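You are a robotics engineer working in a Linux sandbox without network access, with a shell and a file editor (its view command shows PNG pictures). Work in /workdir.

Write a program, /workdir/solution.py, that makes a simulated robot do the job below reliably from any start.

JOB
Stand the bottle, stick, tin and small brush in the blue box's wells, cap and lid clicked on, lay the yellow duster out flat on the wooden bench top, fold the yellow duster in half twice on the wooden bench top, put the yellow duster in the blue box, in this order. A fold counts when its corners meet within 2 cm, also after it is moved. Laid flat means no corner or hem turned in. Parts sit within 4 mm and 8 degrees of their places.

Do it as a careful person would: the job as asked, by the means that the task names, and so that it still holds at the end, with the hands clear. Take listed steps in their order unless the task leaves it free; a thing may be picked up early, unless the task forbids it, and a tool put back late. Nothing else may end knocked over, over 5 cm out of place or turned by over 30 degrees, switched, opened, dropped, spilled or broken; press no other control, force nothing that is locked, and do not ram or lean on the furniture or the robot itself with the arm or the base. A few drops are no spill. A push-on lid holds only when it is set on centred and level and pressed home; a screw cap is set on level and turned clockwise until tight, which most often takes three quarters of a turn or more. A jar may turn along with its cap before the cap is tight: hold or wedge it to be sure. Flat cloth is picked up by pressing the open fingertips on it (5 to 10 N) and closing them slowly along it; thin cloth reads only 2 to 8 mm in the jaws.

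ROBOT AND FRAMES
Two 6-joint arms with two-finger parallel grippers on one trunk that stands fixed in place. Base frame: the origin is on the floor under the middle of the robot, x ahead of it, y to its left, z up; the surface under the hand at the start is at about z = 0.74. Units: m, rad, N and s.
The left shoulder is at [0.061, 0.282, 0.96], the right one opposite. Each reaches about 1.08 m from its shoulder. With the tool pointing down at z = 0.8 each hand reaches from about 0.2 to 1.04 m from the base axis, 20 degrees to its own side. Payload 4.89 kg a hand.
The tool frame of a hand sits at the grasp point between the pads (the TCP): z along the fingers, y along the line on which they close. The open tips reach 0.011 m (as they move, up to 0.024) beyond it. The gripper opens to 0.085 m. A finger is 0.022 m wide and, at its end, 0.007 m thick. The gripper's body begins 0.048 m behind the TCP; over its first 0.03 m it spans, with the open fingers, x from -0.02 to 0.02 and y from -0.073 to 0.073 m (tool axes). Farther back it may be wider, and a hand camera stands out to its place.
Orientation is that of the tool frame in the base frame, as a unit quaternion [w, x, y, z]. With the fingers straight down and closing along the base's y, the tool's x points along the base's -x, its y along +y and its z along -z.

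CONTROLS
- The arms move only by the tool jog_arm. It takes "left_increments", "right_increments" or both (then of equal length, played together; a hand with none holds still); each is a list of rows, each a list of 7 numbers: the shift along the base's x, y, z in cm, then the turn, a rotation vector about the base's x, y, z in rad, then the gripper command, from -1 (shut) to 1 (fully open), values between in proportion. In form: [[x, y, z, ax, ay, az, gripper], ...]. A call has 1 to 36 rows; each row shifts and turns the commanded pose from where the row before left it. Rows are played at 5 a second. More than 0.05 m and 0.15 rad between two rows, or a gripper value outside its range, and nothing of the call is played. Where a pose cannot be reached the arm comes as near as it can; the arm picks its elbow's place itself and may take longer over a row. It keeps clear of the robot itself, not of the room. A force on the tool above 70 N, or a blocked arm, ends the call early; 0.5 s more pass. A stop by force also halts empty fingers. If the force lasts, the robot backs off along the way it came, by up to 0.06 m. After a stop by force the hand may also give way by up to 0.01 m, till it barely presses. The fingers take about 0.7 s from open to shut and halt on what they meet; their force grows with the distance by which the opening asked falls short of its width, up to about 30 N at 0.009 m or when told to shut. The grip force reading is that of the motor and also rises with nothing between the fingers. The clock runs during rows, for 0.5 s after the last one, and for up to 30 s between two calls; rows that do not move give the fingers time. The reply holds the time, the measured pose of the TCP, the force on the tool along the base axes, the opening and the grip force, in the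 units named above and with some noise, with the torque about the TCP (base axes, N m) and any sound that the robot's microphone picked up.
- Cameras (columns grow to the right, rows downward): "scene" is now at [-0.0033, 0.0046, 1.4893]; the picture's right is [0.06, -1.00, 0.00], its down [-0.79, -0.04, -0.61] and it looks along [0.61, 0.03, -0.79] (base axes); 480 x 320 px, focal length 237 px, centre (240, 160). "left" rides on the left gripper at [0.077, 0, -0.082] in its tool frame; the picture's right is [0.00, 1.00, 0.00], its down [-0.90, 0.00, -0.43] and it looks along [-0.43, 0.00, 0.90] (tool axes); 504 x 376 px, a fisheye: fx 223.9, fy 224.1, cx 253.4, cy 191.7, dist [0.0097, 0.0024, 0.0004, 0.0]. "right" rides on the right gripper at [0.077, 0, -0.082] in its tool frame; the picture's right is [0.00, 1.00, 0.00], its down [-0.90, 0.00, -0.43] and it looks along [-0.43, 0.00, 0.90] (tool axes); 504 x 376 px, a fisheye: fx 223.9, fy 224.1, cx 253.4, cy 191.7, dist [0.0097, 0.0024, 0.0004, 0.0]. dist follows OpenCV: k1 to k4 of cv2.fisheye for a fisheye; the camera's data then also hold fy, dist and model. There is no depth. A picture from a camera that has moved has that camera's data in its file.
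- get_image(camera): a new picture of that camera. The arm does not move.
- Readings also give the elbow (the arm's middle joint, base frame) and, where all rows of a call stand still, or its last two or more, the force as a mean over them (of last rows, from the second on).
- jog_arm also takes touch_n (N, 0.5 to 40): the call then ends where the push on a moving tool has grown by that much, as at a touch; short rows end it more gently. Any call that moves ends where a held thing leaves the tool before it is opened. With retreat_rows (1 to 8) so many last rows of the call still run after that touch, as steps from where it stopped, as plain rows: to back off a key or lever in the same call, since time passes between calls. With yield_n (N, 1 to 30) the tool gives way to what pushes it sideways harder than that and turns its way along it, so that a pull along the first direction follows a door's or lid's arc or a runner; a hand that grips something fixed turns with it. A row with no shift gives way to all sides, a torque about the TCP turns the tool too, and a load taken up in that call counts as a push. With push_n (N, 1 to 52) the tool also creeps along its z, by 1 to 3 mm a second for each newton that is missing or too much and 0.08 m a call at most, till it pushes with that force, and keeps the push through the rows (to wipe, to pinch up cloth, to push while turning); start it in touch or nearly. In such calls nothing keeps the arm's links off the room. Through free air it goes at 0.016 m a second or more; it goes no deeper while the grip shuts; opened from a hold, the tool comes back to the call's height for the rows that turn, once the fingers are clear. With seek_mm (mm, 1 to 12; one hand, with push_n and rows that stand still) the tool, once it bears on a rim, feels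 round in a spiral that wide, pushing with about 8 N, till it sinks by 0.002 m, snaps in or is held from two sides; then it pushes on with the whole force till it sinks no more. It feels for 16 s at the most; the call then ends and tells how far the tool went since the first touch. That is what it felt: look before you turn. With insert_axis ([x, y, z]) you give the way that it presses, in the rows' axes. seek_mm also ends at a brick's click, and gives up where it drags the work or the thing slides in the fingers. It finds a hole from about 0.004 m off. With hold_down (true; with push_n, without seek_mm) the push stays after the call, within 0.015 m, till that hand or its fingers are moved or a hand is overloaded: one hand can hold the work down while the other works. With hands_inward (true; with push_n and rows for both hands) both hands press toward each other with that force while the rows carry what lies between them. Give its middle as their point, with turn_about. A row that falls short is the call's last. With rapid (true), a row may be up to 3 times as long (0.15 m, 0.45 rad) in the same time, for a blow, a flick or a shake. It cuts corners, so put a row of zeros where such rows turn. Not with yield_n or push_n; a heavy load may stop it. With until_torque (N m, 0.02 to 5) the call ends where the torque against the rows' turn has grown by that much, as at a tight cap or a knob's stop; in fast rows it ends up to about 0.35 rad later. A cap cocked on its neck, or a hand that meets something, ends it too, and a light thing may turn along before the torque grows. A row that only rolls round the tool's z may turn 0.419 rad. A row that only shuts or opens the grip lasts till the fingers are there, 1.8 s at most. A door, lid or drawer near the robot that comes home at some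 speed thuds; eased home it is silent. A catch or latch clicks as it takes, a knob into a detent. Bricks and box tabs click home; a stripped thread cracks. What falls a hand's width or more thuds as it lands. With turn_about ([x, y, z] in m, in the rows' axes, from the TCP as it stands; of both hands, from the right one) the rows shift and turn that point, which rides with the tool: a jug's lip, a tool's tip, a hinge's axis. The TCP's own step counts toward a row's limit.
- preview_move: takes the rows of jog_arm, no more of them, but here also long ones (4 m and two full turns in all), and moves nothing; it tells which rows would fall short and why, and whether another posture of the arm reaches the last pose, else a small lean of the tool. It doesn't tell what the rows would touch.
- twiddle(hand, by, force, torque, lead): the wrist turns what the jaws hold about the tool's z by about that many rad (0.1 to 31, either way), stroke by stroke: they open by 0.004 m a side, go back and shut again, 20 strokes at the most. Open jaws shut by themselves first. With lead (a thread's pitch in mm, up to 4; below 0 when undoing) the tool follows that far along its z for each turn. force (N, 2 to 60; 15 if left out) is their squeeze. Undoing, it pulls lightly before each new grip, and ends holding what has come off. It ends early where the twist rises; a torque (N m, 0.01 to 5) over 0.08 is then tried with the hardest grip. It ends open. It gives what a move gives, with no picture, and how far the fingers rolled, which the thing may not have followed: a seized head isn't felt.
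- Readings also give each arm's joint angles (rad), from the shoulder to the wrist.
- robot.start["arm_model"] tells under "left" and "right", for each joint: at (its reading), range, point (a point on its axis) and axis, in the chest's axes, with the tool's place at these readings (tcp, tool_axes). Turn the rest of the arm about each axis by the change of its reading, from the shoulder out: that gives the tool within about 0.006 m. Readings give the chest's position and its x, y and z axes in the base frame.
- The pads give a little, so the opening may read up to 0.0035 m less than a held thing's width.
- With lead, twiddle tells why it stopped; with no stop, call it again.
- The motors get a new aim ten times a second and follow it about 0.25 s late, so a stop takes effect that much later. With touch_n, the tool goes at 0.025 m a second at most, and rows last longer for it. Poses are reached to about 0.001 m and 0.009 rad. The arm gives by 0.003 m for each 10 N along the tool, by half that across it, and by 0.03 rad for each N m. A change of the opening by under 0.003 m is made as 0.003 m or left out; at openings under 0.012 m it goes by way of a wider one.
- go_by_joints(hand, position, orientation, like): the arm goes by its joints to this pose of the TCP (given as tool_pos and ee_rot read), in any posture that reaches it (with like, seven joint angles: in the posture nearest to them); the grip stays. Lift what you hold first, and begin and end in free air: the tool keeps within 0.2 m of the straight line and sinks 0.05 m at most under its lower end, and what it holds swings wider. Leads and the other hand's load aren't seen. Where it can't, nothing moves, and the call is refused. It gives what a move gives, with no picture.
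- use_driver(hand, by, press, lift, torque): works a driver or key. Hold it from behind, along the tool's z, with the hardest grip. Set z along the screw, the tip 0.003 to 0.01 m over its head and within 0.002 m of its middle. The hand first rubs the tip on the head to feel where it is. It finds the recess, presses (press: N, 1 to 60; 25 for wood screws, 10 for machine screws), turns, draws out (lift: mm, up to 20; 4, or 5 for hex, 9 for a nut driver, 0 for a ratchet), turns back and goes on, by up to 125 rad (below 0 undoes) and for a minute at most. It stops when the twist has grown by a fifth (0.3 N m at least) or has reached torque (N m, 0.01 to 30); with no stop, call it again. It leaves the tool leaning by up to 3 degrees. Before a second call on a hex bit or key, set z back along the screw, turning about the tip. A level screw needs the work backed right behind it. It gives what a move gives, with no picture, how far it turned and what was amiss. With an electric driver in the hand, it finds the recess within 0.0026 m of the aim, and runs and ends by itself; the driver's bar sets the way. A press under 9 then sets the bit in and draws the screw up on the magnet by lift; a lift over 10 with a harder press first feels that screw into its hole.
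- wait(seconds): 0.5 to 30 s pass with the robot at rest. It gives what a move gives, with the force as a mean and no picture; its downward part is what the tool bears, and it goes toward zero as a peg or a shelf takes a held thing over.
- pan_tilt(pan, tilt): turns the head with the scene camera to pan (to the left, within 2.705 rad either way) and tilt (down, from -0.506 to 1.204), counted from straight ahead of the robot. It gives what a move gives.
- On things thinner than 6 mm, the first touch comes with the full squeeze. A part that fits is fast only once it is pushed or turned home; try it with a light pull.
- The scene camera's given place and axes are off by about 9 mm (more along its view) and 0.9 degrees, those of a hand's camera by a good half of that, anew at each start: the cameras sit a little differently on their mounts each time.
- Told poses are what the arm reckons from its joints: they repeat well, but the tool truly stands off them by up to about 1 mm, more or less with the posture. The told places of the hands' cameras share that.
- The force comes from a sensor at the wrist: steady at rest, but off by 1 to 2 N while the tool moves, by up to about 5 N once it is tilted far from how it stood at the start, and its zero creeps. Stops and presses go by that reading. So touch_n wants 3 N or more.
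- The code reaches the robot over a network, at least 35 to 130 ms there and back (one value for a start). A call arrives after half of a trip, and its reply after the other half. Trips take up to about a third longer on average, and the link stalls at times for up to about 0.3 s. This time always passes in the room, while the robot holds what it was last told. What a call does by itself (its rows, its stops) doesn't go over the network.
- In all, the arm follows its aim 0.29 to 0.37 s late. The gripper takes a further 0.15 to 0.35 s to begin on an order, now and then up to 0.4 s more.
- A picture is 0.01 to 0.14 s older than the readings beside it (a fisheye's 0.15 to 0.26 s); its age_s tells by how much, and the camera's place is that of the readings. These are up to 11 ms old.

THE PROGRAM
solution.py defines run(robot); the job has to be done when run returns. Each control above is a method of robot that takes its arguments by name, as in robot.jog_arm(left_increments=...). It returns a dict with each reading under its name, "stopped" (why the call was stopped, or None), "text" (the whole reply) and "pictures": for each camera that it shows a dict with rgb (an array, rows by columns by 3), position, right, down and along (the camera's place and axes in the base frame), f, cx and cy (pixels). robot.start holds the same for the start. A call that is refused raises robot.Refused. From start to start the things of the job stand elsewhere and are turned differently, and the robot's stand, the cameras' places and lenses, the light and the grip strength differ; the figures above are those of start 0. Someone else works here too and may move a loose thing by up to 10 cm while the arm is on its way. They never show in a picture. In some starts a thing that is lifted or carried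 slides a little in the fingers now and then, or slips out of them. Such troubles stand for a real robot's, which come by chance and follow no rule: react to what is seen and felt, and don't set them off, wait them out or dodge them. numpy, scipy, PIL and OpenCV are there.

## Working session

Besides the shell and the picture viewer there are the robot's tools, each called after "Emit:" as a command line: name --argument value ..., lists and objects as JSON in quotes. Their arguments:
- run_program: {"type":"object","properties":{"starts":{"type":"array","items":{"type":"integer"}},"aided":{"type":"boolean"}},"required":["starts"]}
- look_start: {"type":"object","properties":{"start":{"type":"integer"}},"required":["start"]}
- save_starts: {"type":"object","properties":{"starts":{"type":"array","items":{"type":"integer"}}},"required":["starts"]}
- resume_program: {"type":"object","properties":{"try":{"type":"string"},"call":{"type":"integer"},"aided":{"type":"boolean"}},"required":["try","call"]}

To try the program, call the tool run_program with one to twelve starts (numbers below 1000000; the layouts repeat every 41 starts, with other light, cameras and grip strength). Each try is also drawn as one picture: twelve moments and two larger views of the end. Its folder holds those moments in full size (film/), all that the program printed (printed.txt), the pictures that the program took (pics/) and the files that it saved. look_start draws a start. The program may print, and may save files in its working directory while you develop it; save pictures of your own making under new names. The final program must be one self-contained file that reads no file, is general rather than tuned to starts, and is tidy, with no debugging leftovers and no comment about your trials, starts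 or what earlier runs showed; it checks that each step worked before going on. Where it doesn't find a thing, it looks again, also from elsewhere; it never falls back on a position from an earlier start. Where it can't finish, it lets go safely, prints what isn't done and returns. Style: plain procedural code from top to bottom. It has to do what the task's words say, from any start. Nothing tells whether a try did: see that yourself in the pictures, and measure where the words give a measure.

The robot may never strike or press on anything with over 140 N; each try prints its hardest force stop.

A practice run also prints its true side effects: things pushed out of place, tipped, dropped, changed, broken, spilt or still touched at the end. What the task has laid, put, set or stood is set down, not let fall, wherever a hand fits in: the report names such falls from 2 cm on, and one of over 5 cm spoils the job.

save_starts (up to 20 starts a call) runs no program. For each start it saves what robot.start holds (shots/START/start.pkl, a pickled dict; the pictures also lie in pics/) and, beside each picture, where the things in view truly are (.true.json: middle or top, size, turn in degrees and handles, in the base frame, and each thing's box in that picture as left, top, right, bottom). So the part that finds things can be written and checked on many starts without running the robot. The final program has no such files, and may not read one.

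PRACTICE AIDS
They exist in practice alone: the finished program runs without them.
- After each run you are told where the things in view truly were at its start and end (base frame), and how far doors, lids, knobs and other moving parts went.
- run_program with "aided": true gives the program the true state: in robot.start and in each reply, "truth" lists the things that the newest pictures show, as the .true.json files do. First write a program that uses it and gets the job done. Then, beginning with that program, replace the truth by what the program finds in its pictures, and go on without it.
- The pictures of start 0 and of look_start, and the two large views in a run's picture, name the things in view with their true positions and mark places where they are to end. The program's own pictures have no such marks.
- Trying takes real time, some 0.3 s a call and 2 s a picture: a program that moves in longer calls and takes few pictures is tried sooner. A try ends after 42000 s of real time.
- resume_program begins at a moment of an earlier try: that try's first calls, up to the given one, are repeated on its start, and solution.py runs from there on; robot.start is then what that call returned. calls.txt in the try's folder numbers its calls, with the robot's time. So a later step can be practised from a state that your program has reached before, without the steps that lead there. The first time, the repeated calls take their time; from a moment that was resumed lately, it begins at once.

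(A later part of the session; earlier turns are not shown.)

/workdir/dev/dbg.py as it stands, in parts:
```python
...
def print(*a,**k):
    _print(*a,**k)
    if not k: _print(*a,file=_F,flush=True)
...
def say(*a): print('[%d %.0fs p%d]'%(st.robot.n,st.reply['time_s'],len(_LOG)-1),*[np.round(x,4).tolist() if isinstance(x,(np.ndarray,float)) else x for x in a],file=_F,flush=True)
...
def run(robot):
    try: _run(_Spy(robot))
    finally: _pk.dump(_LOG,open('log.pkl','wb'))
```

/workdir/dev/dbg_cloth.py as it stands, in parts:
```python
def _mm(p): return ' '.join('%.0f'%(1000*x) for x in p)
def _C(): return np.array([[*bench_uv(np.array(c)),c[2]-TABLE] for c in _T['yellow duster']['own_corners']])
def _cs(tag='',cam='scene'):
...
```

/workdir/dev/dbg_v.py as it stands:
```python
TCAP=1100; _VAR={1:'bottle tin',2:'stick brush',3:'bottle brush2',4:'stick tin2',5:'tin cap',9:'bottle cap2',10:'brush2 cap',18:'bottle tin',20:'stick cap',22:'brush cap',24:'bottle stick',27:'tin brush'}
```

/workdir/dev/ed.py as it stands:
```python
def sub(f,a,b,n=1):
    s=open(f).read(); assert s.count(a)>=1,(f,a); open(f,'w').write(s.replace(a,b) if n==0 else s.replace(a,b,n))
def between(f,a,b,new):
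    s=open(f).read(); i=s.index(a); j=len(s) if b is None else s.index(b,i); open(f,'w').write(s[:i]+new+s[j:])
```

Emit:
run_program --starts '[1,2,3,4,5,9,10,18,20,22,24,27]' --aided true

```text
start 1: the program crashed; ended at 105 s after 51 calls; force stops 0; side effects: none; picture: runs/053_start1/film.png
truly, at the start (base frame, m): cleaner bottle middle [0.847, -0.181, 0.79], turned -179.0 degrees; filler stick middle [0.767, -0.067, 0.769], turned 86.0 degrees; wax tin middle [0.643, -0.044, 0.759], turned -47.0 degrees; seam brush middle [0.768, -0.149, 0.757], turned 54.0 degrees; bottle cap middle [0.836, -0.016, 0.753], turned -96.0 degrees; tin lid middle [0.72, -0.106, 0.745], turned -52.0 degrees; yellow duster middle [0.666, 0.069, 0.758], its own corners [[0.689, 0.125, 0.75], [0.762, 0.111, 0.744], [0.594, 0.008, 0.741], [0.57, 0.071, 0.741]], 25% lying open; wooden bench top top [1.064, -0.378, 0.74], turned -45.0 degrees; blue box top [0.471, -0.118, 0.744], turned -45.0 degrees; green tray middle [0.636, -0.396, 0.752], turned -45.0 degrees; care kit box middle [0.499, -0.145, 0.756], turned -45.0 degrees
truly, at the end (base frame, m): cleaner bottle middle [0.855, -0.215, 0.759], turned -166.0 degrees; filler stick middle [0.767, -0.067, 0.769], turned 86.0 degrees; wax tin middle [0.643, -0.044, 0.759], turned -47.0 degrees; seam brush middle [0.768, -0.149, 0.757], turned 54.0 degrees; bottle cap middle [0.836, -0.016, 0.753], turned -96.0 degrees; tin lid middle [0.72, -0.106, 0.745], turned -52.0 degrees; yellow duster middle [0.666, 0.069, 0.758], its own corners [[0.689, 0.125, 0.75], [0.762, 0.111, 0.744], [0.594, 0.008, 0.741], [0.57, 0.071, 0.741]], 25% lying open; wooden bench top top [1.064, -0.378, 0.74], turned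 -45.0 degrees; blue box top [0.471, -0.118, 0.744], turned -45.0 degrees; green tray middle [0.636, -0.396, 0.752], turned -45.0 degrees; care kit box middle [0.499, -0.145, 0.756], turned -45.0 degrees
toppled bottle 90; bottle: the bottle was not found
Traceback (most recent call last):
  File "solution.py", line 1898, in run
    try: _run(_Spy(robot))
         ~~~~^^^^^^^^^^^^^
  File "solution.py", line 1909, in _run
    try: _run1(robot)
         ~~~~~^^^^^^^
  File "solution.py", line 1848, in run
    pack_part(name)
    ~~~~~~~~~^^^^^^
  File "solution.py", line 1937, in pack_part
    try: _pp(name); (name in V or name+'2' in V) and print('DONE %.0f s'%(st.reply['time_s']-_N[0]))
         ~~~^^^^^^
  File "solution.py", line 1299, in pack_part
    find_again(name)
    ~~~~~~~~~~^^^^^^
  File "solution.py", line 1942, in find_again
    _fa(name)
    ~~~^^^^^^
  File "solution.py", line 1283, in find_again
    found = name in SKINS and find_lie(views, name)
                              ~~~~~~~~^^^^^^^^^^^^^
  File "solution.py", line 1226, in find_lie
    seen.append(see_lie(name, lies, near))
                ~~~~~~~^^^^^^^^^^^^^^^^^^
  File "solution.py", line 1892, in g
    r=f(*a,**k); say(name,*show(a,r)); return r
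                           ~~~~^^^^^
  File "solution.py", line 1943, in <lambda>
    trace('see_lie',lambda a,r:(a[0],r[0].upright,_mm([r[0].grip,r[0].width,r[0].height]),_err(a[0],r[1]),round(math.degrees(r[2])),r[3],'true',_T[_TN[a[0]]]['yaw'],_T[_TN[a[0]]]['tilt']))
                                                  ^^^
NameError: name '_mm' is not defined. Did you mean: '_tm'?

start 2: the program crashed; ended at 136 s after 75 calls; force stops 0; side effects: none; picture: runs/053_start2/film.png
truly, at the start (base frame, m): cleaner bottle middle [0.597, 0.216, 0.79], turned -53.0 degrees; filler stick middle [0.89, 0.126, 0.769], turned -162.0 degrees; wax tin middle [0.71, 0.031, 0.759], turned -15.0 degrees; seam brush middle [0.829, -0.189, 0.757], turned 104.0 degrees; bottle cap middle [0.617, 0.126, 0.753], turned -45.0 degrees; tin lid middle [0.919, 0.04, 0.745], turned 136.0 degrees; yellow duster middle [0.703, 0.175, 0.758], its own corners [[0.724, 0.231, 0.75], [0.797, 0.217, 0.745], [0.631, 0.114, 0.741], [0.606, 0.177, 0.741]], 26% lying open; wooden bench top top [1.1, -0.272, 0.74], turned -45.0 degrees; blue box top [0.507, -0.012, 0.744], turned -45.0 degrees; care kit box middle [0.534, -0.039, 0.756], turned -45.0 degrees; green tray middle [0.672, -0.29, 0.752], turned -45.0 degrees
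truly, at the end (base frame, m): cleaner bottle middle [0.671, -0.062, 0.804], turned 7.0 degrees; filler stick middle [0.872, 0.131, 0.75], turned -1.0 degrees; wax tin middle [0.71, 0.031, 0.759], turned -15.0 degrees; seam brush middle [0.829, -0.189, 0.757], turned 104.0 degrees; bottle cap middle [0.617, 0.126, 0.753], turned -45.0 degrees; tin lid middle [0.919, 0.04, 0.745], turned 136.0 degrees; yellow duster middle [0.703, 0.175, 0.758], its own corners [[0.724, 0.231, 0.75], [0.797, 0.217, 0.745], [0.631, 0.114, 0.741], [0.606, 0.177, 0.741]], 26% lying open; wooden bench top top [1.1, -0.272, 0.74], turned -45.0 degrees; blue box top [0.507, -0.012, 0.744], turned -45.0 degrees; care kit box middle [0.534, -0.039, 0.756], turned -45.0 degrees; green tray middle [0.672, -0.29, 0.752], turned -45.0 degrees
  [44] STOP stopped in row 1 (right hand): the held thing left the tool; the commanded pose is now the
toppled stick 90; stick: the stick was not found
Traceback (most recent call last):
  File "solution.py", line 1898, in run
    try: _run(_Spy(robot))
         ~~~~^^^^^^^^^^^^^
  File "solution.py", line 1909, in _run
    try: _run1(robot)
         ~~~~~^^^^^^^
  File "solution.py", line 1848, in run
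    pack_part(name)
    ~~~~~~~~~^^^^^^
  File "solution.py", line 1937, in pack_part
    try: _pp(name); (name in V or name+'2' in V) and print('DONE %.0f s'%(st.reply['time_s']-_N[0]))
         ~~~^^^^^^
  File "solution.py", line 1299, in pack_part
    find_again(name)
    ~~~~~~~~~~^^^^^^
  File "solution.py", line 1942, in find_again
    _fa(name)
    ~~~^^^^^^
  File "solution.py", line 1283, in find_again
    found = name in SKINS and find_lie(views, name)
                              ~~~~~~~~^^^^^^^^^^^^^
  File "solution.py", line 1226, in find_lie
    seen.append(see_lie(name, lies, near))
                ~~~~~~~^^^^^^^^^^^^^^^^^^
  File "solution.py", line 1892, in g
    r=f(*a,**k); say(name,*show(a,r)); return r
                           ~~~~^^^^^
  File "solution.py", line 1943, in <lambda>
    trace('see_lie',lambda a,r:(a[0],r[0].upright,_mm([r[0].grip,r[0].width,r[0].height]),_err(a[0],r[1]),round(math.degrees(r[2])),r[3],'true',_T[_TN[a[0]]]['yaw'],_T[_TN[a[0]]]['tilt']))
                                                  ^^^
NameError: name '_mm' is not defined. Did you mean: '_tm'?

start 3: the program crashed; ended at 110 s after 51 calls; force stops 0; side effects: none; picture: runs/053_start3/film.png
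truly, at the start (base frame, m): cleaner bottle middle [0.558, 0.1, 0.79], turned -55.0 degrees; filler stick middle [0.712, -0.04, 0.769], turned -98.0 degrees; wax tin middle [0.833, 0.028, 0.759], turned -64.0 degrees; seam brush middle [0.781, -0.229, 0.757], turned -124.0 degrees; bottle cap middle [0.965, 0.135, 0.753], turned 58.0 degrees; tin lid middle [0.639, 0.192, 0.745], turned 114.0 degrees; yellow duster middle [0.702, 0.104, 0.757], its own corners [[0.724, 0.16, 0.75], [0.797, 0.146, 0.744], [0.629, 0.045, 0.741], [0.605, 0.107, 0.741]], 26% lying open; wooden bench top top [1.1, -0.343, 0.74], turned -45.0 degrees; blue box top [0.507, -0.082, 0.744], turned -45.0 degrees; green tray middle [0.672, -0.36, 0.752], turned -45.0 degrees; care kit box middle [0.534, -0.109, 0.756], turned -45.0 degrees
truly, at the end (base frame, m): cleaner bottle middle [0.509, -0.051, 0.763], turned -122.0 degrees; filler stick middle [0.712, -0.04, 0.769], turned -98.0 degrees; wax tin middle [0.833, 0.028, 0.759], turned -64.0 degrees; seam brush middle [0.781, -0.229, 0.757], turned -124.0 degrees; bottle cap middle [0.965, 0.135, 0.753], turned 58.0 degrees; tin lid middle [0.639, 0.192, 0.745], turned 114.0 degrees; yellow duster middle [0.702, 0.104, 0.757], its own corners [[0.724, 0.16, 0.75], [0.797, 0.146, 0.744], [0.629, 0.045, 0.741], [0.605, 0.107, 0.741]], 26% lying open; wooden bench top top [1.1, -0.343, 0.74], turned -45.0 degrees; blue box top [0.507, -0.082, 0.744], turned -45.0 degrees; care kit box middle [0.534, -0.109, 0.756], turned -45.0 degrees; green tray middle [0.672, -0.36, 0.752], turned -45.0 degrees
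toppled bottle 90; bottle: the bottle was not found
Traceback (most recent call last):
  File "solution.py", line 1898, in run
    try: _run(_Spy(robot))
         ~~~~^^^^^^^^^^^^^
  File "solution.py", line 1909, in _run
    try: _run1(robot)
         ~~~~~^^^^^^^
  File "solution.py", line 1848, in run
    pack_part(name)
    ~~~~~~~~~^^^^^^
  File "solution.py", line 1937, in pack_part
    try: _pp(name); (name in V or name+'2' in V) and print('DONE %.0f s'%(st.reply['time_s']-_N[0]))
         ~~~^^^^^^
  File "solution.py", line 1299, in pack_part
    find_again(name)
    ~~~~~~~~~~^^^^^^
  File "solution.py", line 1942, in find_again
    _fa(name)
    ~~~^^^^^^
  File "solution.py", line 1283, in find_again
    found = name in SKINS and find_lie(views, name)
                              ~~~~~~~~^^^^^^^^^^^^^
  File "solution.py", line 1226, in find_lie
    seen.append(see_lie(name, lies, near))
                ~~~~~~~^^^^^^^^^^^^^^^^^^
  File "solution.py", line 1892, in g
    r=f(*a,**k); say(name,*show(a,r)); return r
                           ~~~~^^^^^
  File "solution.py", line 1943, in <lambda>
    trace('see_lie',lambda a,r:(a[0],r[0].upright,_mm([r[0].grip,r[0].width,r[0].height]),_err(a[0],r[1]),round(math.degrees(r[2])),r[3],'true',_T[_TN[a[0]]]['yaw'],_T[_TN[a[0]]]['tilt']))
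                                                  ^^^
NameError: name '_mm' is not defined. Did you mean: '_tm'?

start 4: the program crashed; ended at 130 s after 77 calls; force stops 0; side effects: none; picture: runs/053_start4/film.png
truly, at the start (base frame, m): cleaner bottle middle [0.562, 0.174, 0.79], turned -44.0 degrees; filler stick middle [0.771, 0.162, 0.769], turned -78.0 degrees; wax tin middle [0.66, -0.057, 0.759], turned -59.0 degrees; seam brush middle [0.767, -0.19, 0.757], turned -113.0 degrees; bottle cap middle [0.545, 0.051, 0.753], turned -48.0 degrees; tin lid middle [0.84, -0.129, 0.745], turned -79.0 degrees; yellow duster middle [0.632, 0.104, 0.758], its own corners [[0.654, 0.16, 0.75], [0.726, 0.146, 0.744], [0.56, 0.044, 0.744], [0.535, 0.107, 0.741]], 26% lying open; wooden bench top top [1.029, -0.343, 0.74], turned -45.0 degrees; blue box top [0.436, -0.082, 0.744], turned -45.0 degrees; green tray middle [0.601, -0.361, 0.752], turned -45.0 degrees; care kit box middle [0.463, -0.11, 0.756], turned -45.0 degrees
truly, at the end (base frame, m): cleaner bottle middle [0.6, -0.133, 0.804], turned 16.0 degrees; filler stick middle [0.772, 0.147, 0.75], turned 16.0 degrees; wax tin middle [0.66, -0.057, 0.759], turned -59.0 degrees; seam brush middle [0.767, -0.19, 0.757], turned -113.0 degrees; bottle cap middle [0.545, 0.051, 0.753], turned -48.0 degrees; tin lid middle [0.84, -0.129, 0.745], turned -79.0 degrees; yellow duster middle [0.632, 0.104, 0.758], its own corners [[0.654, 0.16, 0.75], [0.726, 0.146, 0.744], [0.56, 0.044, 0.744], [0.535, 0.107, 0.741]], 26% lying open; wooden bench top top [1.029, -0.343, 0.74], turned -45.0 degrees; blue box top [0.436, -0.082, 0.744], turned -45.0 degrees; green tray middle [0.601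, -0.361, 0.752], turned -45.0 degrees; care kit box middle [0.463, -0.11, 0.756], turned -45.0 degrees
toppled stick 90; stick: the stick was not found
Traceback (most recent call last):
  File "solution.py", line 1898, in run
    try: _run(_Spy(robot))
         ~~~~^^^^^^^^^^^^^
  File "solution.py", line 1909, in _run
    try: _run1(robot)
         ~~~~~^^^^^^^
  File "solution.py", line 1848, in run
    pack_part(name)
    ~~~~~~~~~^^^^^^
  File "solution.py", line 1937, in pack_part
    try: _pp(name); (name in V or name+'2' in V) and print('DONE %.0f s'%(st.reply['time_s']-_N[0]))
         ~~~^^^^^^
  File "solution.py", line 1299, in pack_part
    find_again(name)
    ~~~~~~~~~~^^^^^^
  File "solution.py", line 1942, in find_again
    _fa(name)
    ~~~^^^^^^
  File "solution.py", line 1283, in find_again
    found = name in SKINS and find_lie(views, name)
                              ~~~~~~~~^^^^^^^^^^^^^
  File "solution.py", line 1226, in find_lie
    seen.append(see_lie(name, lies, near))
                ~~~~~~~^^^^^^^^^^^^^^^^^^
  File "solution.py", line 1892, in g
    r=f(*a,**k); say(name,*show(a,r)); return r
                           ~~~~^^^^^
  File "solution.py", line 1943, in <lambda>
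    trace('see_lie',lambda a,r:(a[0],r[0].upright,_mm([r[0].grip,r[0].width,r[0].height]),_err(a[0],r[1]),round(math.degrees(r[2])),r[3],'true',_T[_TN[a[0]]]['yaw'],_T[_TN[a[0]]]['tilt']))
                                                  ^^^
NameError: name '_mm' is not defined. Did you mean: '_tm'?

start 5: the program crashed; ended at 97 s after 48 calls; force stops 0; side effects: none; picture: runs/053_start5/film.png
truly, at the start (base frame, m): cleaner bottle middle [0.88, 0.007, 0.79], turned -112.0 degrees; filler stick middle [0.581, 0.223, 0.769], turned 16.0 degrees; wax tin middle [0.64, 0.021, 0.759], turned -37.0 degrees; seam brush middle [0.816, 0.138, 0.757], turned 113.0 degrees; bottle cap middle [0.761, -0.177, 0.753], turned -145.0 degrees; tin lid middle [0.819, -0.069, 0.745], turned -42.0 degrees; yellow duster middle [0.666, 0.14, 0.758], its own corners [[0.689, 0.196, 0.75], [0.762, 0.182, 0.744], [0.594, 0.081, 0.741], [0.569, 0.142, 0.741]], 26% lying open; wooden bench top top [1.064, -0.307, 0.74], turned -45.0 degrees; blue box top [0.471, -0.047, 0.744], turned -45.0 degrees; green tray middle [0.636, -0.325, 0.752], turned -45.0 degrees; care kit box middle [0.499, -0.074, 0.756], turned -45.0 degrees
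truly, at the end (base frame, m): cleaner bottle middle [0.868, 0.001, 0.79], turned -107.0 degrees; filler stick middle [0.581, 0.223, 0.769], turned 16.0 degrees; wax tin middle [0.64, 0.021, 0.759], turned -37.0 degrees; seam brush middle [0.816, 0.138, 0.757], turned 113.0 degrees; bottle cap middle [0.761, -0.177, 0.753], turned -145.0 degrees; tin lid middle [0.819, -0.069, 0.745], turned -42.0 degrees; yellow duster middle [0.666, 0.14, 0.758], its own corners [[0.689, 0.196, 0.75], [0.762, 0.182, 0.744], [0.594, 0.081, 0.741], [0.569, 0.142, 0.741]], 26% lying open; wooden bench top top [1.064, -0.307, 0.74], turned -45.0 degrees; blue box top [0.471, -0.047, 0.744], turned -45.0 degrees; green tray middle [0.636, -0.325, 0.752], turned -45.0 degrees; care kit box middle [0.499, -0.074, 0.756], turned -45.0 degrees
  [25] STOP stopped in row 5 (left hand): the held thing left the tool; the commanded pose is now the 
bottle: it slipped out of the fingers
Traceback (most recent call last):
  File "solution.py", line 1898, in run
    try: _run(_Spy(robot))
         ~~~~^^^^^^^^^^^^^
  File "solution.py", line 1909, in _run
    try: _run1(robot)
         ~~~~~^^^^^^^
  File "solution.py", line 1848, in run
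    pack_part(name)
    ~~~~~~~~~^^^^^^
  File "solution.py", line 1937, in pack_part
    try: _pp(name); (name in V or name+'2' in V) and print('DONE %.0f s'%(st.reply['time_s']-_N[0]))
         ~~~^^^^^^
  File "solution.py", line 1299, in pack_part
    find_again(name)
    ~~~~~~~~~~^^^^^^
  File "solution.py", line 1942, in find_again
    _fa(name)
    ~~~^^^^^^
  File "solution.py", line 1283, in find_again
    found = name in SKINS and find_lie(views, name)
                              ~~~~~~~~^^^^^^^^^^^^^
  File "solution.py", line 1226, in find_lie
    seen.append(see_lie(name, lies, near))
                ~~~~~~~^^^^^^^^^^^^^^^^^^
  File "solution.py", line 1892, in g
    r=f(*a,**k); say(name,*show(a,r)); return r
                           ~~~~^^^^^
  File "solution.py", line 1943, in <lambda>
    trace('see_lie',lambda a,r:(a[0],r[0].upright,_mm([r[0].grip,r[0].width,r[0].height]),_err(a[0],r[1]),round(math.degrees(r[2])),r[3],'true',_T[_TN[a[0]]]['yaw'],_T[_TN[a[0]]]['tilt']))
                                                  ^^^
NameError: name '_mm' is not defined. Did you mean: '_tm'?

start 9: the program crashed; ended at 99 s after 48 calls; force stops 0; side effects: none; picture: runs/053_start9/film.png
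truly, at the start (base frame, m): cleaner bottle middle [0.9, 0.081, 0.79], turned -63.0 degrees; filler stick middle [0.87, -0.057, 0.769], turned -127.0 degrees; wax tin middle [0.685, 0.04, 0.759], turned -34.0 degrees; seam brush middle [0.798, 0.157, 0.757], turned 163.0 degrees; bottle cap middle [0.991, 0.019, 0.753], turned -41.0 degrees; tin lid middle [0.784, -0.092, 0.745], turned 55.0 degrees; yellow duster middle [0.702, 0.175, 0.757], its own corners [[0.724, 0.231, 0.75], [0.797, 0.217, 0.744], [0.629, 0.116, 0.741], [0.605, 0.178, 0.741]], 26% lying open; wooden bench top top [1.1, -0.272, 0.74], turned -45.0 degrees; blue box top [0.507, -0.012, 0.744], turned -45.0 degrees; green tray middle [0.672, -0.29, 0.752], turned -45.0 degrees; care kit box middle [0.534, -0.039, 0.756], turned -45.0 degrees
truly, at the end (base frame, m): cleaner bottle middle [0.875, 0.075, 0.759], turned -16.0 degrees; filler stick middle [0.87, -0.057, 0.769], turned -127.0 degrees; wax tin middle [0.685, 0.04, 0.759], turned -34.0 degrees; seam brush middle [0.798, 0.157, 0.757], turned 163.0 degrees; bottle cap middle [0.991, 0.019, 0.753], turned -41.0 degrees; tin lid middle [0.784, -0.092, 0.745], turned 55.0 degrees; yellow duster middle [0.702, 0.175, 0.757], its own corners [[0.724, 0.231, 0.75], [0.797, 0.217, 0.744], [0.629, 0.116, 0.741], [0.605, 0.178, 0.741]], 26% lying open; wooden bench top top [1.1, -0.272, 0.74], turned -45.0 degrees; blue box top [0.507, -0.012, 0.744], turned -45.0 degrees; care kit box middle [0.534, -0.039, 0.756], turned -45.0 degrees; green tray middle [0.672, -0.29, 0.752], turned -45.0 degrees
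toppled bottle 90; bottle: the bottle was not found
Traceback (most recent call last):
  File "solution.py", line 1898, in run
    try: _run(_Spy(robot))
         ~~~~^^^^^^^^^^^^^
  File "solution.py", line 1909, in _run
    try: _run1(robot)
         ~~~~~^^^^^^^
  File "solution.py", line 1848, in run
    pack_part(name)
    ~~~~~~~~~^^^^^^
  File "solution.py", line 1937, in pack_part
    try: _pp(name); (name in V or name+'2' in V) and print('DONE %.0f s'%(st.reply['time_s']-_N[0]))
         ~~~^^^^^^
  File "solution.py", line 1299, in pack_part
    find_again(name)
    ~~~~~~~~~~^^^^^^
  File "solution.py", line 1942, in find_again
    _fa(name)
    ~~~^^^^^^
  File "solution.py", line 1283, in find_again
    found = name in SKINS and find_lie(views, name)
                              ~~~~~~~~^^^^^^^^^^^^^
  File "solution.py", line 1226, in find_lie
    seen.append(see_lie(name, lies, near))
                ~~~~~~~^^^^^^^^^^^^^^^^^^
  File "solution.py", line 1892, in g
    r=f(*a,**k); say(name,*show(a,r)); return r
                           ~~~~^^^^^
  File "solution.py", line 1943, in <lambda>
    trace('see_lie',lambda a,r:(a[0],r[0].upright,_mm([r[0].grip,r[0].width,r[0].height]),_err(a[0],r[1]),round(math.degrees(r[2])),r[3],'true',_T[_TN[a[0]]]['yaw'],_T[_TN[a[0]]]['tilt']))
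                                                  ^^^
NameError: name '_mm' is not defined. Did you mean: '_tm'?

start 10: the program crashed; ended at 201 s after 125 calls; force stops 0; side effects: none; picture: runs/053_start10/film.png
truly, at the start (base frame, m): cleaner bottle middle [0.548, 0.176, 0.79], turned -42.0 degrees; filler stick middle [0.755, -0.18, 0.769], turned -65.0 degrees; wax tin middle [0.709, 0.051, 0.759], turned -56.0 degrees; seam brush middle [1.03, 0.12, 0.757], turned -90.0 degrees; bottle cap middle [0.687, 0.3, 0.753], turned -42.0 degrees; tin lid middle [0.859, -0.028, 0.745], turned 31.0 degrees; yellow duster middle [0.702, 0.175, 0.757], its own corners [[0.724, 0.231, 0.75], [0.797, 0.217, 0.744], [0.629, 0.116, 0.741], [0.605, 0.178, 0.741]], 26% lying open; wooden bench top top [1.1, -0.272, 0.74], turned -45.0 degrees; blue box top [0.507, -0.012, 0.744], turned -45.0 degrees; care kit box middle [0.534, -0.039, 0.756], turned -45.0 degrees; green tray middle [0.672, -0.29, 0.752], turned -45.0 degrees
truly, at the end (base frame, m): cleaner bottle middle [0.671, -0.063, 0.804], turned 18.0 degrees; filler stick middle [0.634, -0.098, 0.783], turned -35.0 degrees; wax tin middle [0.597, -0.136, 0.773], turned 49.0 degrees; seam brush middle [1.015, 0.132, 0.753], turned 47.0 degrees; bottle cap middle [0.687, 0.3, 0.753], turned -42.0 degrees; tin lid middle [0.859, -0.028, 0.745], turned 31.0 degrees; yellow duster middle [0.702, 0.175, 0.757], its own corners [[0.724, 0.231, 0.75], [0.797, 0.217, 0.744], [0.629, 0.116, 0.741], [0.605, 0.178, 0.741]], 26% lying open; wooden bench top top [1.1, -0.272, 0.74], turned -45.0 degrees; blue box top [0.507, -0.012, 0.744], turned -45.0 degrees; green tray middle [0.672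, -0.29, 0.752], turned -45.0 degrees
Traceback (most recent call last):
  File "solution.py", line 1898, in run
    try: _run(_Spy(robot))
         ~~~~^^^^^^^^^^^^^
  File "solution.py", line 1909, in _run
    try: _run1(robot)
         ~~~~~^^^^^^^
  File "solution.py", line 1848, in run
    pack_part(name)
    ~~~~~~~~~^^^^^^
  File "solution.py", line 1932, in pack_part
    l=find_lie(survey(),name)
  File "solution.py", line 1226, in find_lie
    seen.append(see_lie(name, lies, near))
                ~~~~~~~^^^^^^^^^^^^^^^^^^
  File "solution.py", line 1892, in g
    r=f(*a,**k); say(name,*show(a,r)); return r
                           ~~~~^^^^^
  File "solution.py", line 1943, in <lambda>
    trace('see_lie',lambda a,r:(a[0],r[0].upright,_mm([r[0].grip,r[0].width,r[0].height]),_err(a[0],r[1]),round(math.degrees(r[2])),r[3],'true',_T[_TN[a[0]]]['yaw'],_T[_TN[a[0]]]['tilt']))
                                                  ^^^
NameError: name '_mm' is not defined. Did you mean: '_tm'?

start 18: the program crashed; ended at 103 s after 51 calls; force stops 0; side effects: none; picture: runs/053_start18/film.png
truly, at the start (base frame, m): cleaner bottle middle [0.601, 0.134, 0.79], turned -35.0 degrees; filler stick middle [0.926, -0.094, 0.769], turned -58.0 degrees; wax tin middle [0.827, -0.173, 0.759], turned 163.0 degrees; seam brush middle [0.911, 0.081, 0.757], turned 27.0 degrees; bottle cap middle [0.652, 0.091, 0.753], turned -45.0 degrees; tin lid middle [0.74, 0.013, 0.745], turned -54.0 degrees; yellow duster middle [0.738, 0.14, 0.758], its own corners [[0.76, 0.196, 0.75], [0.832, 0.182, 0.745], [0.666, 0.078, 0.741], [0.641, 0.142, 0.741]], 26% lying open; wooden bench top top [1.135, -0.307, 0.74], turned -45.0 degrees; blue box top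 [0.542, -0.047, 0.744], turned -45.0 degrees; green tray middle [0.707, -0.325, 0.752], turned -45.0 degrees; care kit box middle [0.569, -0.074, 0.756], turned -45.0 degrees
truly, at the end (base frame, m): cleaner bottle middle [0.539, -0.02, 0.763], turned 28.0 degrees; filler stick middle [0.926, -0.094, 0.769], turned -58.0 degrees; wax tin middle [0.827, -0.173, 0.759], turned 163.0 degrees; seam brush middle [0.911, 0.081, 0.757], turned 27.0 degrees; bottle cap middle [0.652, 0.091, 0.753], turned -45.0 degrees; tin lid middle [0.74, 0.013, 0.745], turned -54.0 degrees; yellow duster middle [0.738, 0.14, 0.758], its own corners [[0.76, 0.196, 0.75], [0.832, 0.182, 0.745], [0.666, 0.078, 0.741], [0.641, 0.142, 0.741]], 26% lying open; wooden bench top top [1.135, -0.307, 0.74], turned -45.0 degrees; blue box top [0.542, -0.047, 0.744], turned -45.0 degrees; care kit box middle [0.569, -0.074, 0.756], turned -45.0 degrees; green tray middle [0.707, -0.325, 0.752], turned -45.0 degrees
toppled bottle 90; bottle: the bottle was not found
Traceback (most recent call last):
  File "solution.py", line 1898, in run
    try: _run(_Spy(robot))
         ~~~~^^^^^^^^^^^^^
  File "solution.py", line 1909, in _run
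    try: _run1(robot)
         ~~~~~^^^^^^^
  File "solution.py", line 1848, in run
    pack_part(name)
    ~~~~~~~~~^^^^^^
  File "solution.py", line 1937, in pack_part
    try: _pp(name); (name in V or name+'2' in V) and print('DONE %.0f s'%(st.reply['time_s']-_N[0]))
         ~~~^^^^^^
  File "solution.py", line 1299, in pack_part
    find_again(name)
    ~~~~~~~~~~^^^^^^
  File "solution.py", line 1942, in find_again
    _fa(name)
    ~~~^^^^^^
  File "solution.py", line 1283, in find_again
    found = name in SKINS and find_lie(views, name)
                              ~~~~~~~~^^^^^^^^^^^^^
  File "solution.py", line 1226, in find_lie
    seen.append(see_lie(name, lies, near))
                ~~~~~~~^^^^^^^^^^^^^^^^^^
  File "solution.py", line 1892, in g
    r=f(*a,**k); say(name,*show(a,r)); return r
                           ~~~~^^^^^
  File "solution.py", line 1943, in <lambda>
    trace('see_lie',lambda a,r:(a[0],r[0].upright,_mm([r[0].grip,r[0].width,r[0].height]),_err(a[0],r[1]),round(math.degrees(r[2])),r[3],'true',_T[_TN[a[0]]]['yaw'],_T[_TN[a[0]]]['tilt']))
                                                  ^^^
NameError: name '_mm' is not defined. Did you mean: '_tm'?

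start 20: the program crashed; ended at 137 s after 75 calls; force stops 0; side effects: none; picture: runs/053_start20/film.png
truly, at the start (base frame, m): cleaner bottle middle [0.653, 0.211, 0.79], turned 153.0 degrees; filler stick middle [0.992, 0.058, 0.769], turned 97.0 degrees; wax tin middle [0.666, -0.007, 0.759], turned -60.0 degrees; seam brush middle [0.961, -0.141, 0.757], turned -65.0 degrees; bottle cap middle [0.754, -0.246, 0.753], turned -10.0 degrees; tin lid middle [0.912, 0.062, 0.745], turned 38.0 degrees; yellow duster middle [0.702, 0.105, 0.758], its own corners [[0.724, 0.16, 0.75], [0.797, 0.146, 0.744], [0.628, 0.046, 0.741], [0.605, 0.107, 0.741]], 25% lying open; wooden bench top top [1.1, -0.343, 0.74], turned -45.0 degrees; blue box top [0.507, -0.082, 0.744], turned -45.0 degrees; green tray middle [0.672, -0.36, 0.752], turned -45.0 degrees; care kit box middle [0.534, -0.109, 0.756], turned -45.0 degrees
truly, at the end (base frame, m): cleaner bottle middle [0.671, -0.133, 0.804], turned -162.0 degrees; filler stick middle [1.002, 0.017, 0.75], turned -31.0 degrees; wax tin middle [0.666, -0.007, 0.759], turned -60.0 degrees; seam brush middle [0.961, -0.141, 0.757], turned -65.0 degrees; bottle cap middle [0.754, -0.246, 0.753], turned -10.0 degrees; tin lid middle [0.912, 0.062, 0.745], turned 38.0 degrees; yellow duster middle [0.702, 0.105, 0.758], its own corners [[0.724, 0.16, 0.75], [0.797, 0.146, 0.744], [0.628, 0.046, 0.741], [0.605, 0.107, 0.741]], 25% lying open; wooden bench top top [1.1, -0.343, 0.74], turned -45.0 degrees; blue box top [0.507, -0.082, 0.744], turned -45.0 degrees; green tray middle [0.672, -0.36, 0.752], turned -45.0 degrees; care kit box middle [0.534, -0.109, 0.756], turned -45.0 degrees
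  [23] STOP stopped in row 1 (left hand): the held thing left the tool; the commanded pose is now the 
toppled stick 90; stick: the stick was not found
Traceback (most recent call last):
  File "solution.py", line 1898, in run
    try: _run(_Spy(robot))
         ~~~~^^^^^^^^^^^^^
  File "solution.py", line 1909, in _run
    try: _run1(robot)
         ~~~~~^^^^^^^
  File "solution.py", line 1848, in run
    pack_part(name)
    ~~~~~~~~~^^^^^^
  File "solution.py", line 1937, in pack_part
    try: _pp(name); (name in V or name+'2' in V) and print('DONE %.0f s'%(st.reply['time_s']-_N[0]))
         ~~~^^^^^^
  File "solution.py", line 1299, in pack_part
    find_again(name)
    ~~~~~~~~~~^^^^^^
  File "solution.py", line 1942, in find_again
    _fa(name)
    ~~~^^^^^^
  File "solution.py", line 1283, in find_again
    found = name in SKINS and find_lie(views, name)
                              ~~~~~~~~^^^^^^^^^^^^^
  File "solution.py", line 1226, in find_lie
    seen.append(see_lie(name, lies, near))
                ~~~~~~~^^^^^^^^^^^^^^^^^^
  File "solution.py", line 1892, in g
    r=f(*a,**k); say(name,*show(a,r)); return r
                           ~~~~^^^^^
  File "solution.py", line 1943, in <lambda>
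    trace('see_lie',lambda a,r:(a[0],r[0].upright,_mm([r[0].grip,r[0].width,r[0].height]),_err(a[0],r[1]),round(math.degrees(r[2])),r[3],'true',_T[_TN[a[0]]]['yaw'],_T[_TN[a[0]]]['tilt']))
                                                  ^^^
NameError: name '_mm' is not defined. Did you mean: '_tm'?

start 22: the program crashed; ended at 180 s after 117 calls; force stops 0; side effects: none; picture: runs/053_start22/film.png
truly, at the start (base frame, m): cleaner bottle middle [0.585, 0.141, 0.79], turned 117.0 degrees; filler stick middle [0.648, 0.208, 0.769], turned 138.0 degrees; wax tin middle [0.704, 0.039, 0.759], turned -45.0 degrees; seam brush middle [1.016, 0.092, 0.757], turned -32.0 degrees; bottle cap middle [0.831, -0.111, 0.753], turned -137.0 degrees; tin lid middle [0.808, -0.037, 0.745], turned 29.0 degrees; yellow duster middle [0.737, 0.141, 0.758], its own corners [[0.76, 0.196, 0.75], [0.832, 0.182, 0.744], [0.662, 0.083, 0.741], [0.64, 0.142, 0.741]], 25% lying open; wooden bench top top [1.135, -0.307, 0.74], turned -45.0 degrees; blue box top [0.542, -0.047, 0.744], turned -45.0 degrees; green tray middle [0.707, -0.325, 0.752], turned -45.0 degrees; care kit box middle [0.569, -0.074, 0.756], turned -45.0 degrees
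truly, at the end (base frame, m): cleaner bottle middle [0.706, -0.097, 0.804], turned 177.0 degrees; filler stick middle [0.671, -0.134, 0.783], turned -177.0 degrees; wax tin middle [0.63, -0.173, 0.773], turned 75.0 degrees; seam brush middle [1.016, 0.092, 0.757], turned -32.0 degrees; bottle cap middle [0.831, -0.111, 0.753], turned -137.0 degrees; tin lid middle [0.808, -0.037, 0.745], turned 29.0 degrees; yellow duster middle [0.737, 0.138, 0.757], its own corners [[0.76, 0.196, 0.75], [0.832, 0.182, 0.744], [0.659, 0.07, 0.741], [0.64, 0.142, 0.741]], 27% lying open; wooden bench top top [1.135, -0.307, 0.74], turned -45.0 degrees; blue box top [0.542, -0.047, 0.744], turned -45.0 degrees; green tray middle [0.707, -0.325, 0.752], turned -45.0 degrees; care kit box middle [0.569, -0.074, 0.756], turned -45.0 degrees
toppled brush 0; brush: the brush was not found
Traceback (most recent call last):
  File "solution.py", line 1898, in run
    try: _run(_Spy(robot))
         ~~~~^^^^^^^^^^^^^
  File "solution.py", line 1909, in _run
    try: _run1(robot)
         ~~~~~^^^^^^^
  File "solution.py", line 1848, in run
    pack_part(name)
    ~~~~~~~~~^^^^^^
  File "solution.py", line 1937, in pack_part
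    try: _pp(name); (name in V or name+'2' in V) and print('DONE %.0f s'%(st.reply['time_s']-_N[0]))
         ~~~^^^^^^
  File "solution.py", line 1299, in pack_part
    find_again(name)
    ~~~~~~~~~~^^^^^^
  File "solution.py", line 1942, in find_again
    _fa(name)
    ~~~^^^^^^
  File "solution.py", line 1283, in find_again
    found = name in SKINS and find_lie(views, name)
                              ~~~~~~~~^^^^^^^^^^^^^
  File "solution.py", line 1226, in find_lie
    seen.append(see_lie(name, lies, near))
                ~~~~~~~^^^^^^^^^^^^^^^^^^
  File "solution.py", line 1892, in g
    r=f(*a,**k); say(name,*show(a,r)); return r
                           ~~~~^^^^^
  File "solution.py", line 1943, in <lambda>
    trace('see_lie',lambda a,r:(a[0],r[0].upright,_mm([r[0].grip,r[0].width,r[0].height]),_err(a[0],r[1]),round(math.degrees(r[2])),r[3],'true',_T[_TN[a[0]]]['yaw'],_T[_TN[a[0]]]['tilt']))
                                                  ^^^
NameError: name '_mm' is not defined. Did you mean: '_tm'?

start 24: the program crashed; ended at 95 s after 51 calls; force stops 0; side effects: none; picture: runs/053_start24/film.png
truly, at the start (base frame, m): cleaner bottle middle [0.546, 0.181, 0.79], turned 60.0 degrees; filler stick middle [0.749, 0.013, 0.769], turned -133.0 degrees; wax tin middle [0.887, -0.139, 0.759], turned 30.0 degrees; seam brush middle [0.738, -0.086, 0.757], turned -140.0 degrees; bottle cap middle [0.539, 0.046, 0.753], turned -43.0 degrees; tin lid middle [0.687, -0.034, 0.745], turned -33.0 degrees; yellow duster middle [0.631, 0.104, 0.758], its own corners [[0.654, 0.16, 0.75], [0.726, 0.146, 0.744], [0.56, 0.044, 0.741], [0.534, 0.106, 0.741]], 27% lying open; wooden bench top top [1.029, -0.343, 0.74], turned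 -45.0 degrees; blue box top [0.436, -0.082, 0.744], turned -45.0 degrees; green tray middle [0.601, -0.361, 0.752], turned -45.0 degrees; care kit box middle [0.463, -0.11, 0.756], turned -45.0 degrees
truly, at the end (base frame, m): cleaner bottle middle [0.664, 0.287, 0.759], turned 43.0 degrees; filler stick middle [0.749, 0.013, 0.769], turned -133.0 degrees; wax tin middle [0.887, -0.139, 0.759], turned 30.0 degrees; seam brush middle [0.738, -0.086, 0.757], turned -140.0 degrees; bottle cap middle [0.539, 0.046, 0.753], turned -43.0 degrees; tin lid middle [0.687, -0.034, 0.745], turned -33.0 degrees; yellow duster middle [0.631, 0.104, 0.758], its own corners [[0.654, 0.16, 0.75], [0.726, 0.146, 0.744], [0.56, 0.044, 0.741], [0.534, 0.106, 0.741]], 27% lying open; wooden bench top top [1.029, -0.343, 0.74], turned -45.0 degrees; blue box top [0.436, -0.082, 0.744], turned -45.0 degrees; green tray middle [0.601, -0.361, 0.752], turned -45.0 degrees
toppled bottle 90; bottle: the bottle was not found
Traceback (most recent call last):
  File "solution.py", line 1898, in run
    try: _run(_Spy(robot))
         ~~~~^^^^^^^^^^^^^
  File "solution.py", line 1909, in _run
    try: _run1(robot)
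         ~~~~~^^^^^^^
  File "solution.py", line 1848, in run
    pack_part(name)
    ~~~~~~~~~^^^^^^
  File "solution.py", line 1937, in pack_part
    try: _pp(name); (name in V or name+'2' in V) and print('DONE %.0f s'%(st.reply['time_s']-_N[0]))
         ~~~^^^^^^
  File "solution.py", line 1299, in pack_part
    find_again(name)
    ~~~~~~~~~~^^^^^^
  File "solution.py", line 1942, in find_again
    _fa(name)
    ~~~^^^^^^
  File "solution.py", line 1283, in find_again
    found = name in SKINS and find_lie(views, name)
                              ~~~~~~~~^^^^^^^^^^^^^
  File "solution.py", line 1226, in find_lie
    seen.append(see_lie(name, lies, near))
                ~~~~~~~^^^^^^^^^^^^^^^^^^
  File "solution.py", line 1892, in g
    r=f(*a,**k); say(name,*show(a,r)); return r
                           ~~~~^^^^^
  File "solution.py", line 1943, in <lambda>
    trace('see_lie',lambda a,r:(a[0],r[0].upright,_mm([r[0].grip,r[0].width,r[0].height]),_err(a[0],r[1]),round(math.degrees(r[2])),r[3],'true',_T[_TN[a[0]]]['yaw'],_T[_TN[a[0]]]['tilt']))
                                                  ^^^
NameError: name '_mm' is not defined. Did you mean: '_tm'?

start 27: the program crashed; ended at 168 s after 106 calls; force stops 0; side effects: none; picture: runs/053_start27/film.png
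truly, at the start (base frame, m): cleaner bottle middle [0.552, 0.183, 0.79], turned -45.0 degrees; filler stick middle [0.783, -0.085, 0.769], turned 5.0 degrees; wax tin middle [0.888, 0.131, 0.759], turned -74.0 degrees; seam brush middle [0.89, -0.04, 0.757], turned 79.0 degrees; bottle cap middle [0.599, 0.234, 0.753], turned -142.0 degrees; tin lid middle [0.823, 0.041, 0.745], turned -63.0 degrees; yellow duster middle [0.702, 0.174, 0.757], its own corners [[0.724, 0.231, 0.75], [0.797, 0.217, 0.744], [0.629, 0.116, 0.741], [0.605, 0.178, 0.741]], 27% lying open; wooden bench top top [1.1, -0.272, 0.74], turned -45.0 degrees; blue box top [0.507, -0.012, 0.744], turned -45.0 degrees; green tray middle [0.672, -0.29, 0.752], turned -45.0 degrees; care kit box middle [0.534, -0.039, 0.756], turned -45.0 degrees
truly, at the end (base frame, m): cleaner bottle middle [0.67, -0.063, 0.804], turned 15.0 degrees; filler stick middle [0.635, -0.099, 0.783], turned 95.0 degrees; wax tin middle [0.886, 0.131, 0.764], turned 0.0 degrees; seam brush middle [0.89, -0.04, 0.757], turned 79.0 degrees; bottle cap middle [0.599, 0.234, 0.753], turned -142.0 degrees; tin lid middle [0.823, 0.041, 0.745], turned -63.0 degrees; yellow duster middle [0.702, 0.174, 0.757], its own corners [[0.724, 0.231, 0.75], [0.797, 0.217, 0.744], [0.629, 0.116, 0.741], [0.605, 0.178, 0.741]], 26% lying open; wooden bench top top [1.1, -0.272, 0.74], turned -45.0 degrees; blue box top [0.507, -0.012, 0.744], turned -45.0 degrees; care kit box middle [0.534, -0.039, 0.756], turned -45.0 degrees; green tray middle [0.672, -0.29, 0.752], turned -45.0 degrees
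toppled tin 90; tin: the tin was not found
Traceback (most recent call last):
  File "solution.py", line 1898, in run
    try: _run(_Spy(robot))
         ~~~~^^^^^^^^^^^^^
  File "solution.py", line 1909, in _run
    try: _run1(robot)
         ~~~~~^^^^^^^
  File "solution.py", line 1848, in run
    pack_part(name)
    ~~~~~~~~~^^^^^^
  File "solution.py", line 1937, in pack_part
    try: _pp(name); (name in V or name+'2' in V) and print('DONE %.0f s'%(st.reply['time_s']-_N[0]))
         ~~~^^^^^^
  File "solution.py", line 1299, in pack_part
    find_again(name)
    ~~~~~~~~~~^^^^^^
  File "solution.py", line 1942, in find_again
    _fa(name)
    ~~~^^^^^^
  File "solution.py", line 1283, in find_again
    found = name in SKINS and find_lie(views, name)
                              ~~~~~~~~^^^^^^^^^^^^^
  File "solution.py", line 1226, in find_lie
    seen.append(see_lie(name, lies, near))
                ~~~~~~~^^^^^^^^^^^^^^^^^^
  File "solution.py", line 1892, in g
    r=f(*a,**k); say(name,*show(a,r)); return r
                           ~~~~^^^^^
  File "solution.py", line 1943, in <lambda>
    trace('see_lie',lambda a,r:(a[0],r[0].upright,_mm([r[0].grip,r[0].width,r[0].height]),_err(a[0],r[1]),round(math.degrees(r[2])),r[3],'true',_T[_TN[a[0]]]['yaw'],_T[_TN[a[0]]]['tilt']))
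                                                  ^^^
NameError: name '_mm' is not defined. Did you mean: '_tm'?
```

```bash
cd /workdir/dev; cat > lint.py <<'EOF'
import symtable,builtins,ast,sys
src=open('/workdir/solution.py').read(); top=symtable.symtable(src,'s','exec')
known={s.get_name() for s in top.get_symbols() if s.is_assigned() or s.is_imported() or s.is_namespace()}|set(dir(builtins)); used=set()
def walk(t):
    for s in t.get_symbols():
        if s.is_referenced() and (s.is_global() or t is top):
            used.add(s.get_name())
            if s.get_name() not in known: print('UNDEFINED',s.get_name(),'in',t.get_name())
    for c in t.get_children(): walk(c)
walk(top)
un=[s.get_name() for s in top.get_symbols() if (s.is_assigned() or s.is_imported()) and s.get_name() not in used and s.get_name()!='run' and s.get_name()[0]!='_']
if un: print('unused',un)
EOF
cat > build.sh <<'EOF'
#!/bin/sh
cd /workdir/dev; cat p[0-9]*.py "$@" > ../solution.py; python3 lint.py; wc -l ../solution.py
EOF
cat > /tmp/e.py <<'EOF'
from ed import *
sub('dbg.py',"r=f(*a,**k); say(name,*show(a,r)); return r","r=f(*a,**k)\n        try: say(name,*show(a,r))\n        except Exception as e: say(name,'?',repr(e))\n        return r")
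sub('dbg.py',"    finally: _pk.dump","    except Exception as e:\n        import traceback; _F.write(traceback.format_exc()); print('CRASH',repr(e),traceback.extract_tb(e.__traceback__)[-1][1:3])\n    finally: _pk.dump")
sub('dbg.py',"_TN={","def _mm(p): return ' '.join('%.0f'%(1000*x) for x in p)\n_TN={")
EOF
PYTHONPATH=. python3 /tmp/e.py; ./build.sh;  ./build.sh dbg.py dbg_var.py dbg_v.py dbg_top.py
```

```text
1857 ../solution.py
1952 ../solution.py
```

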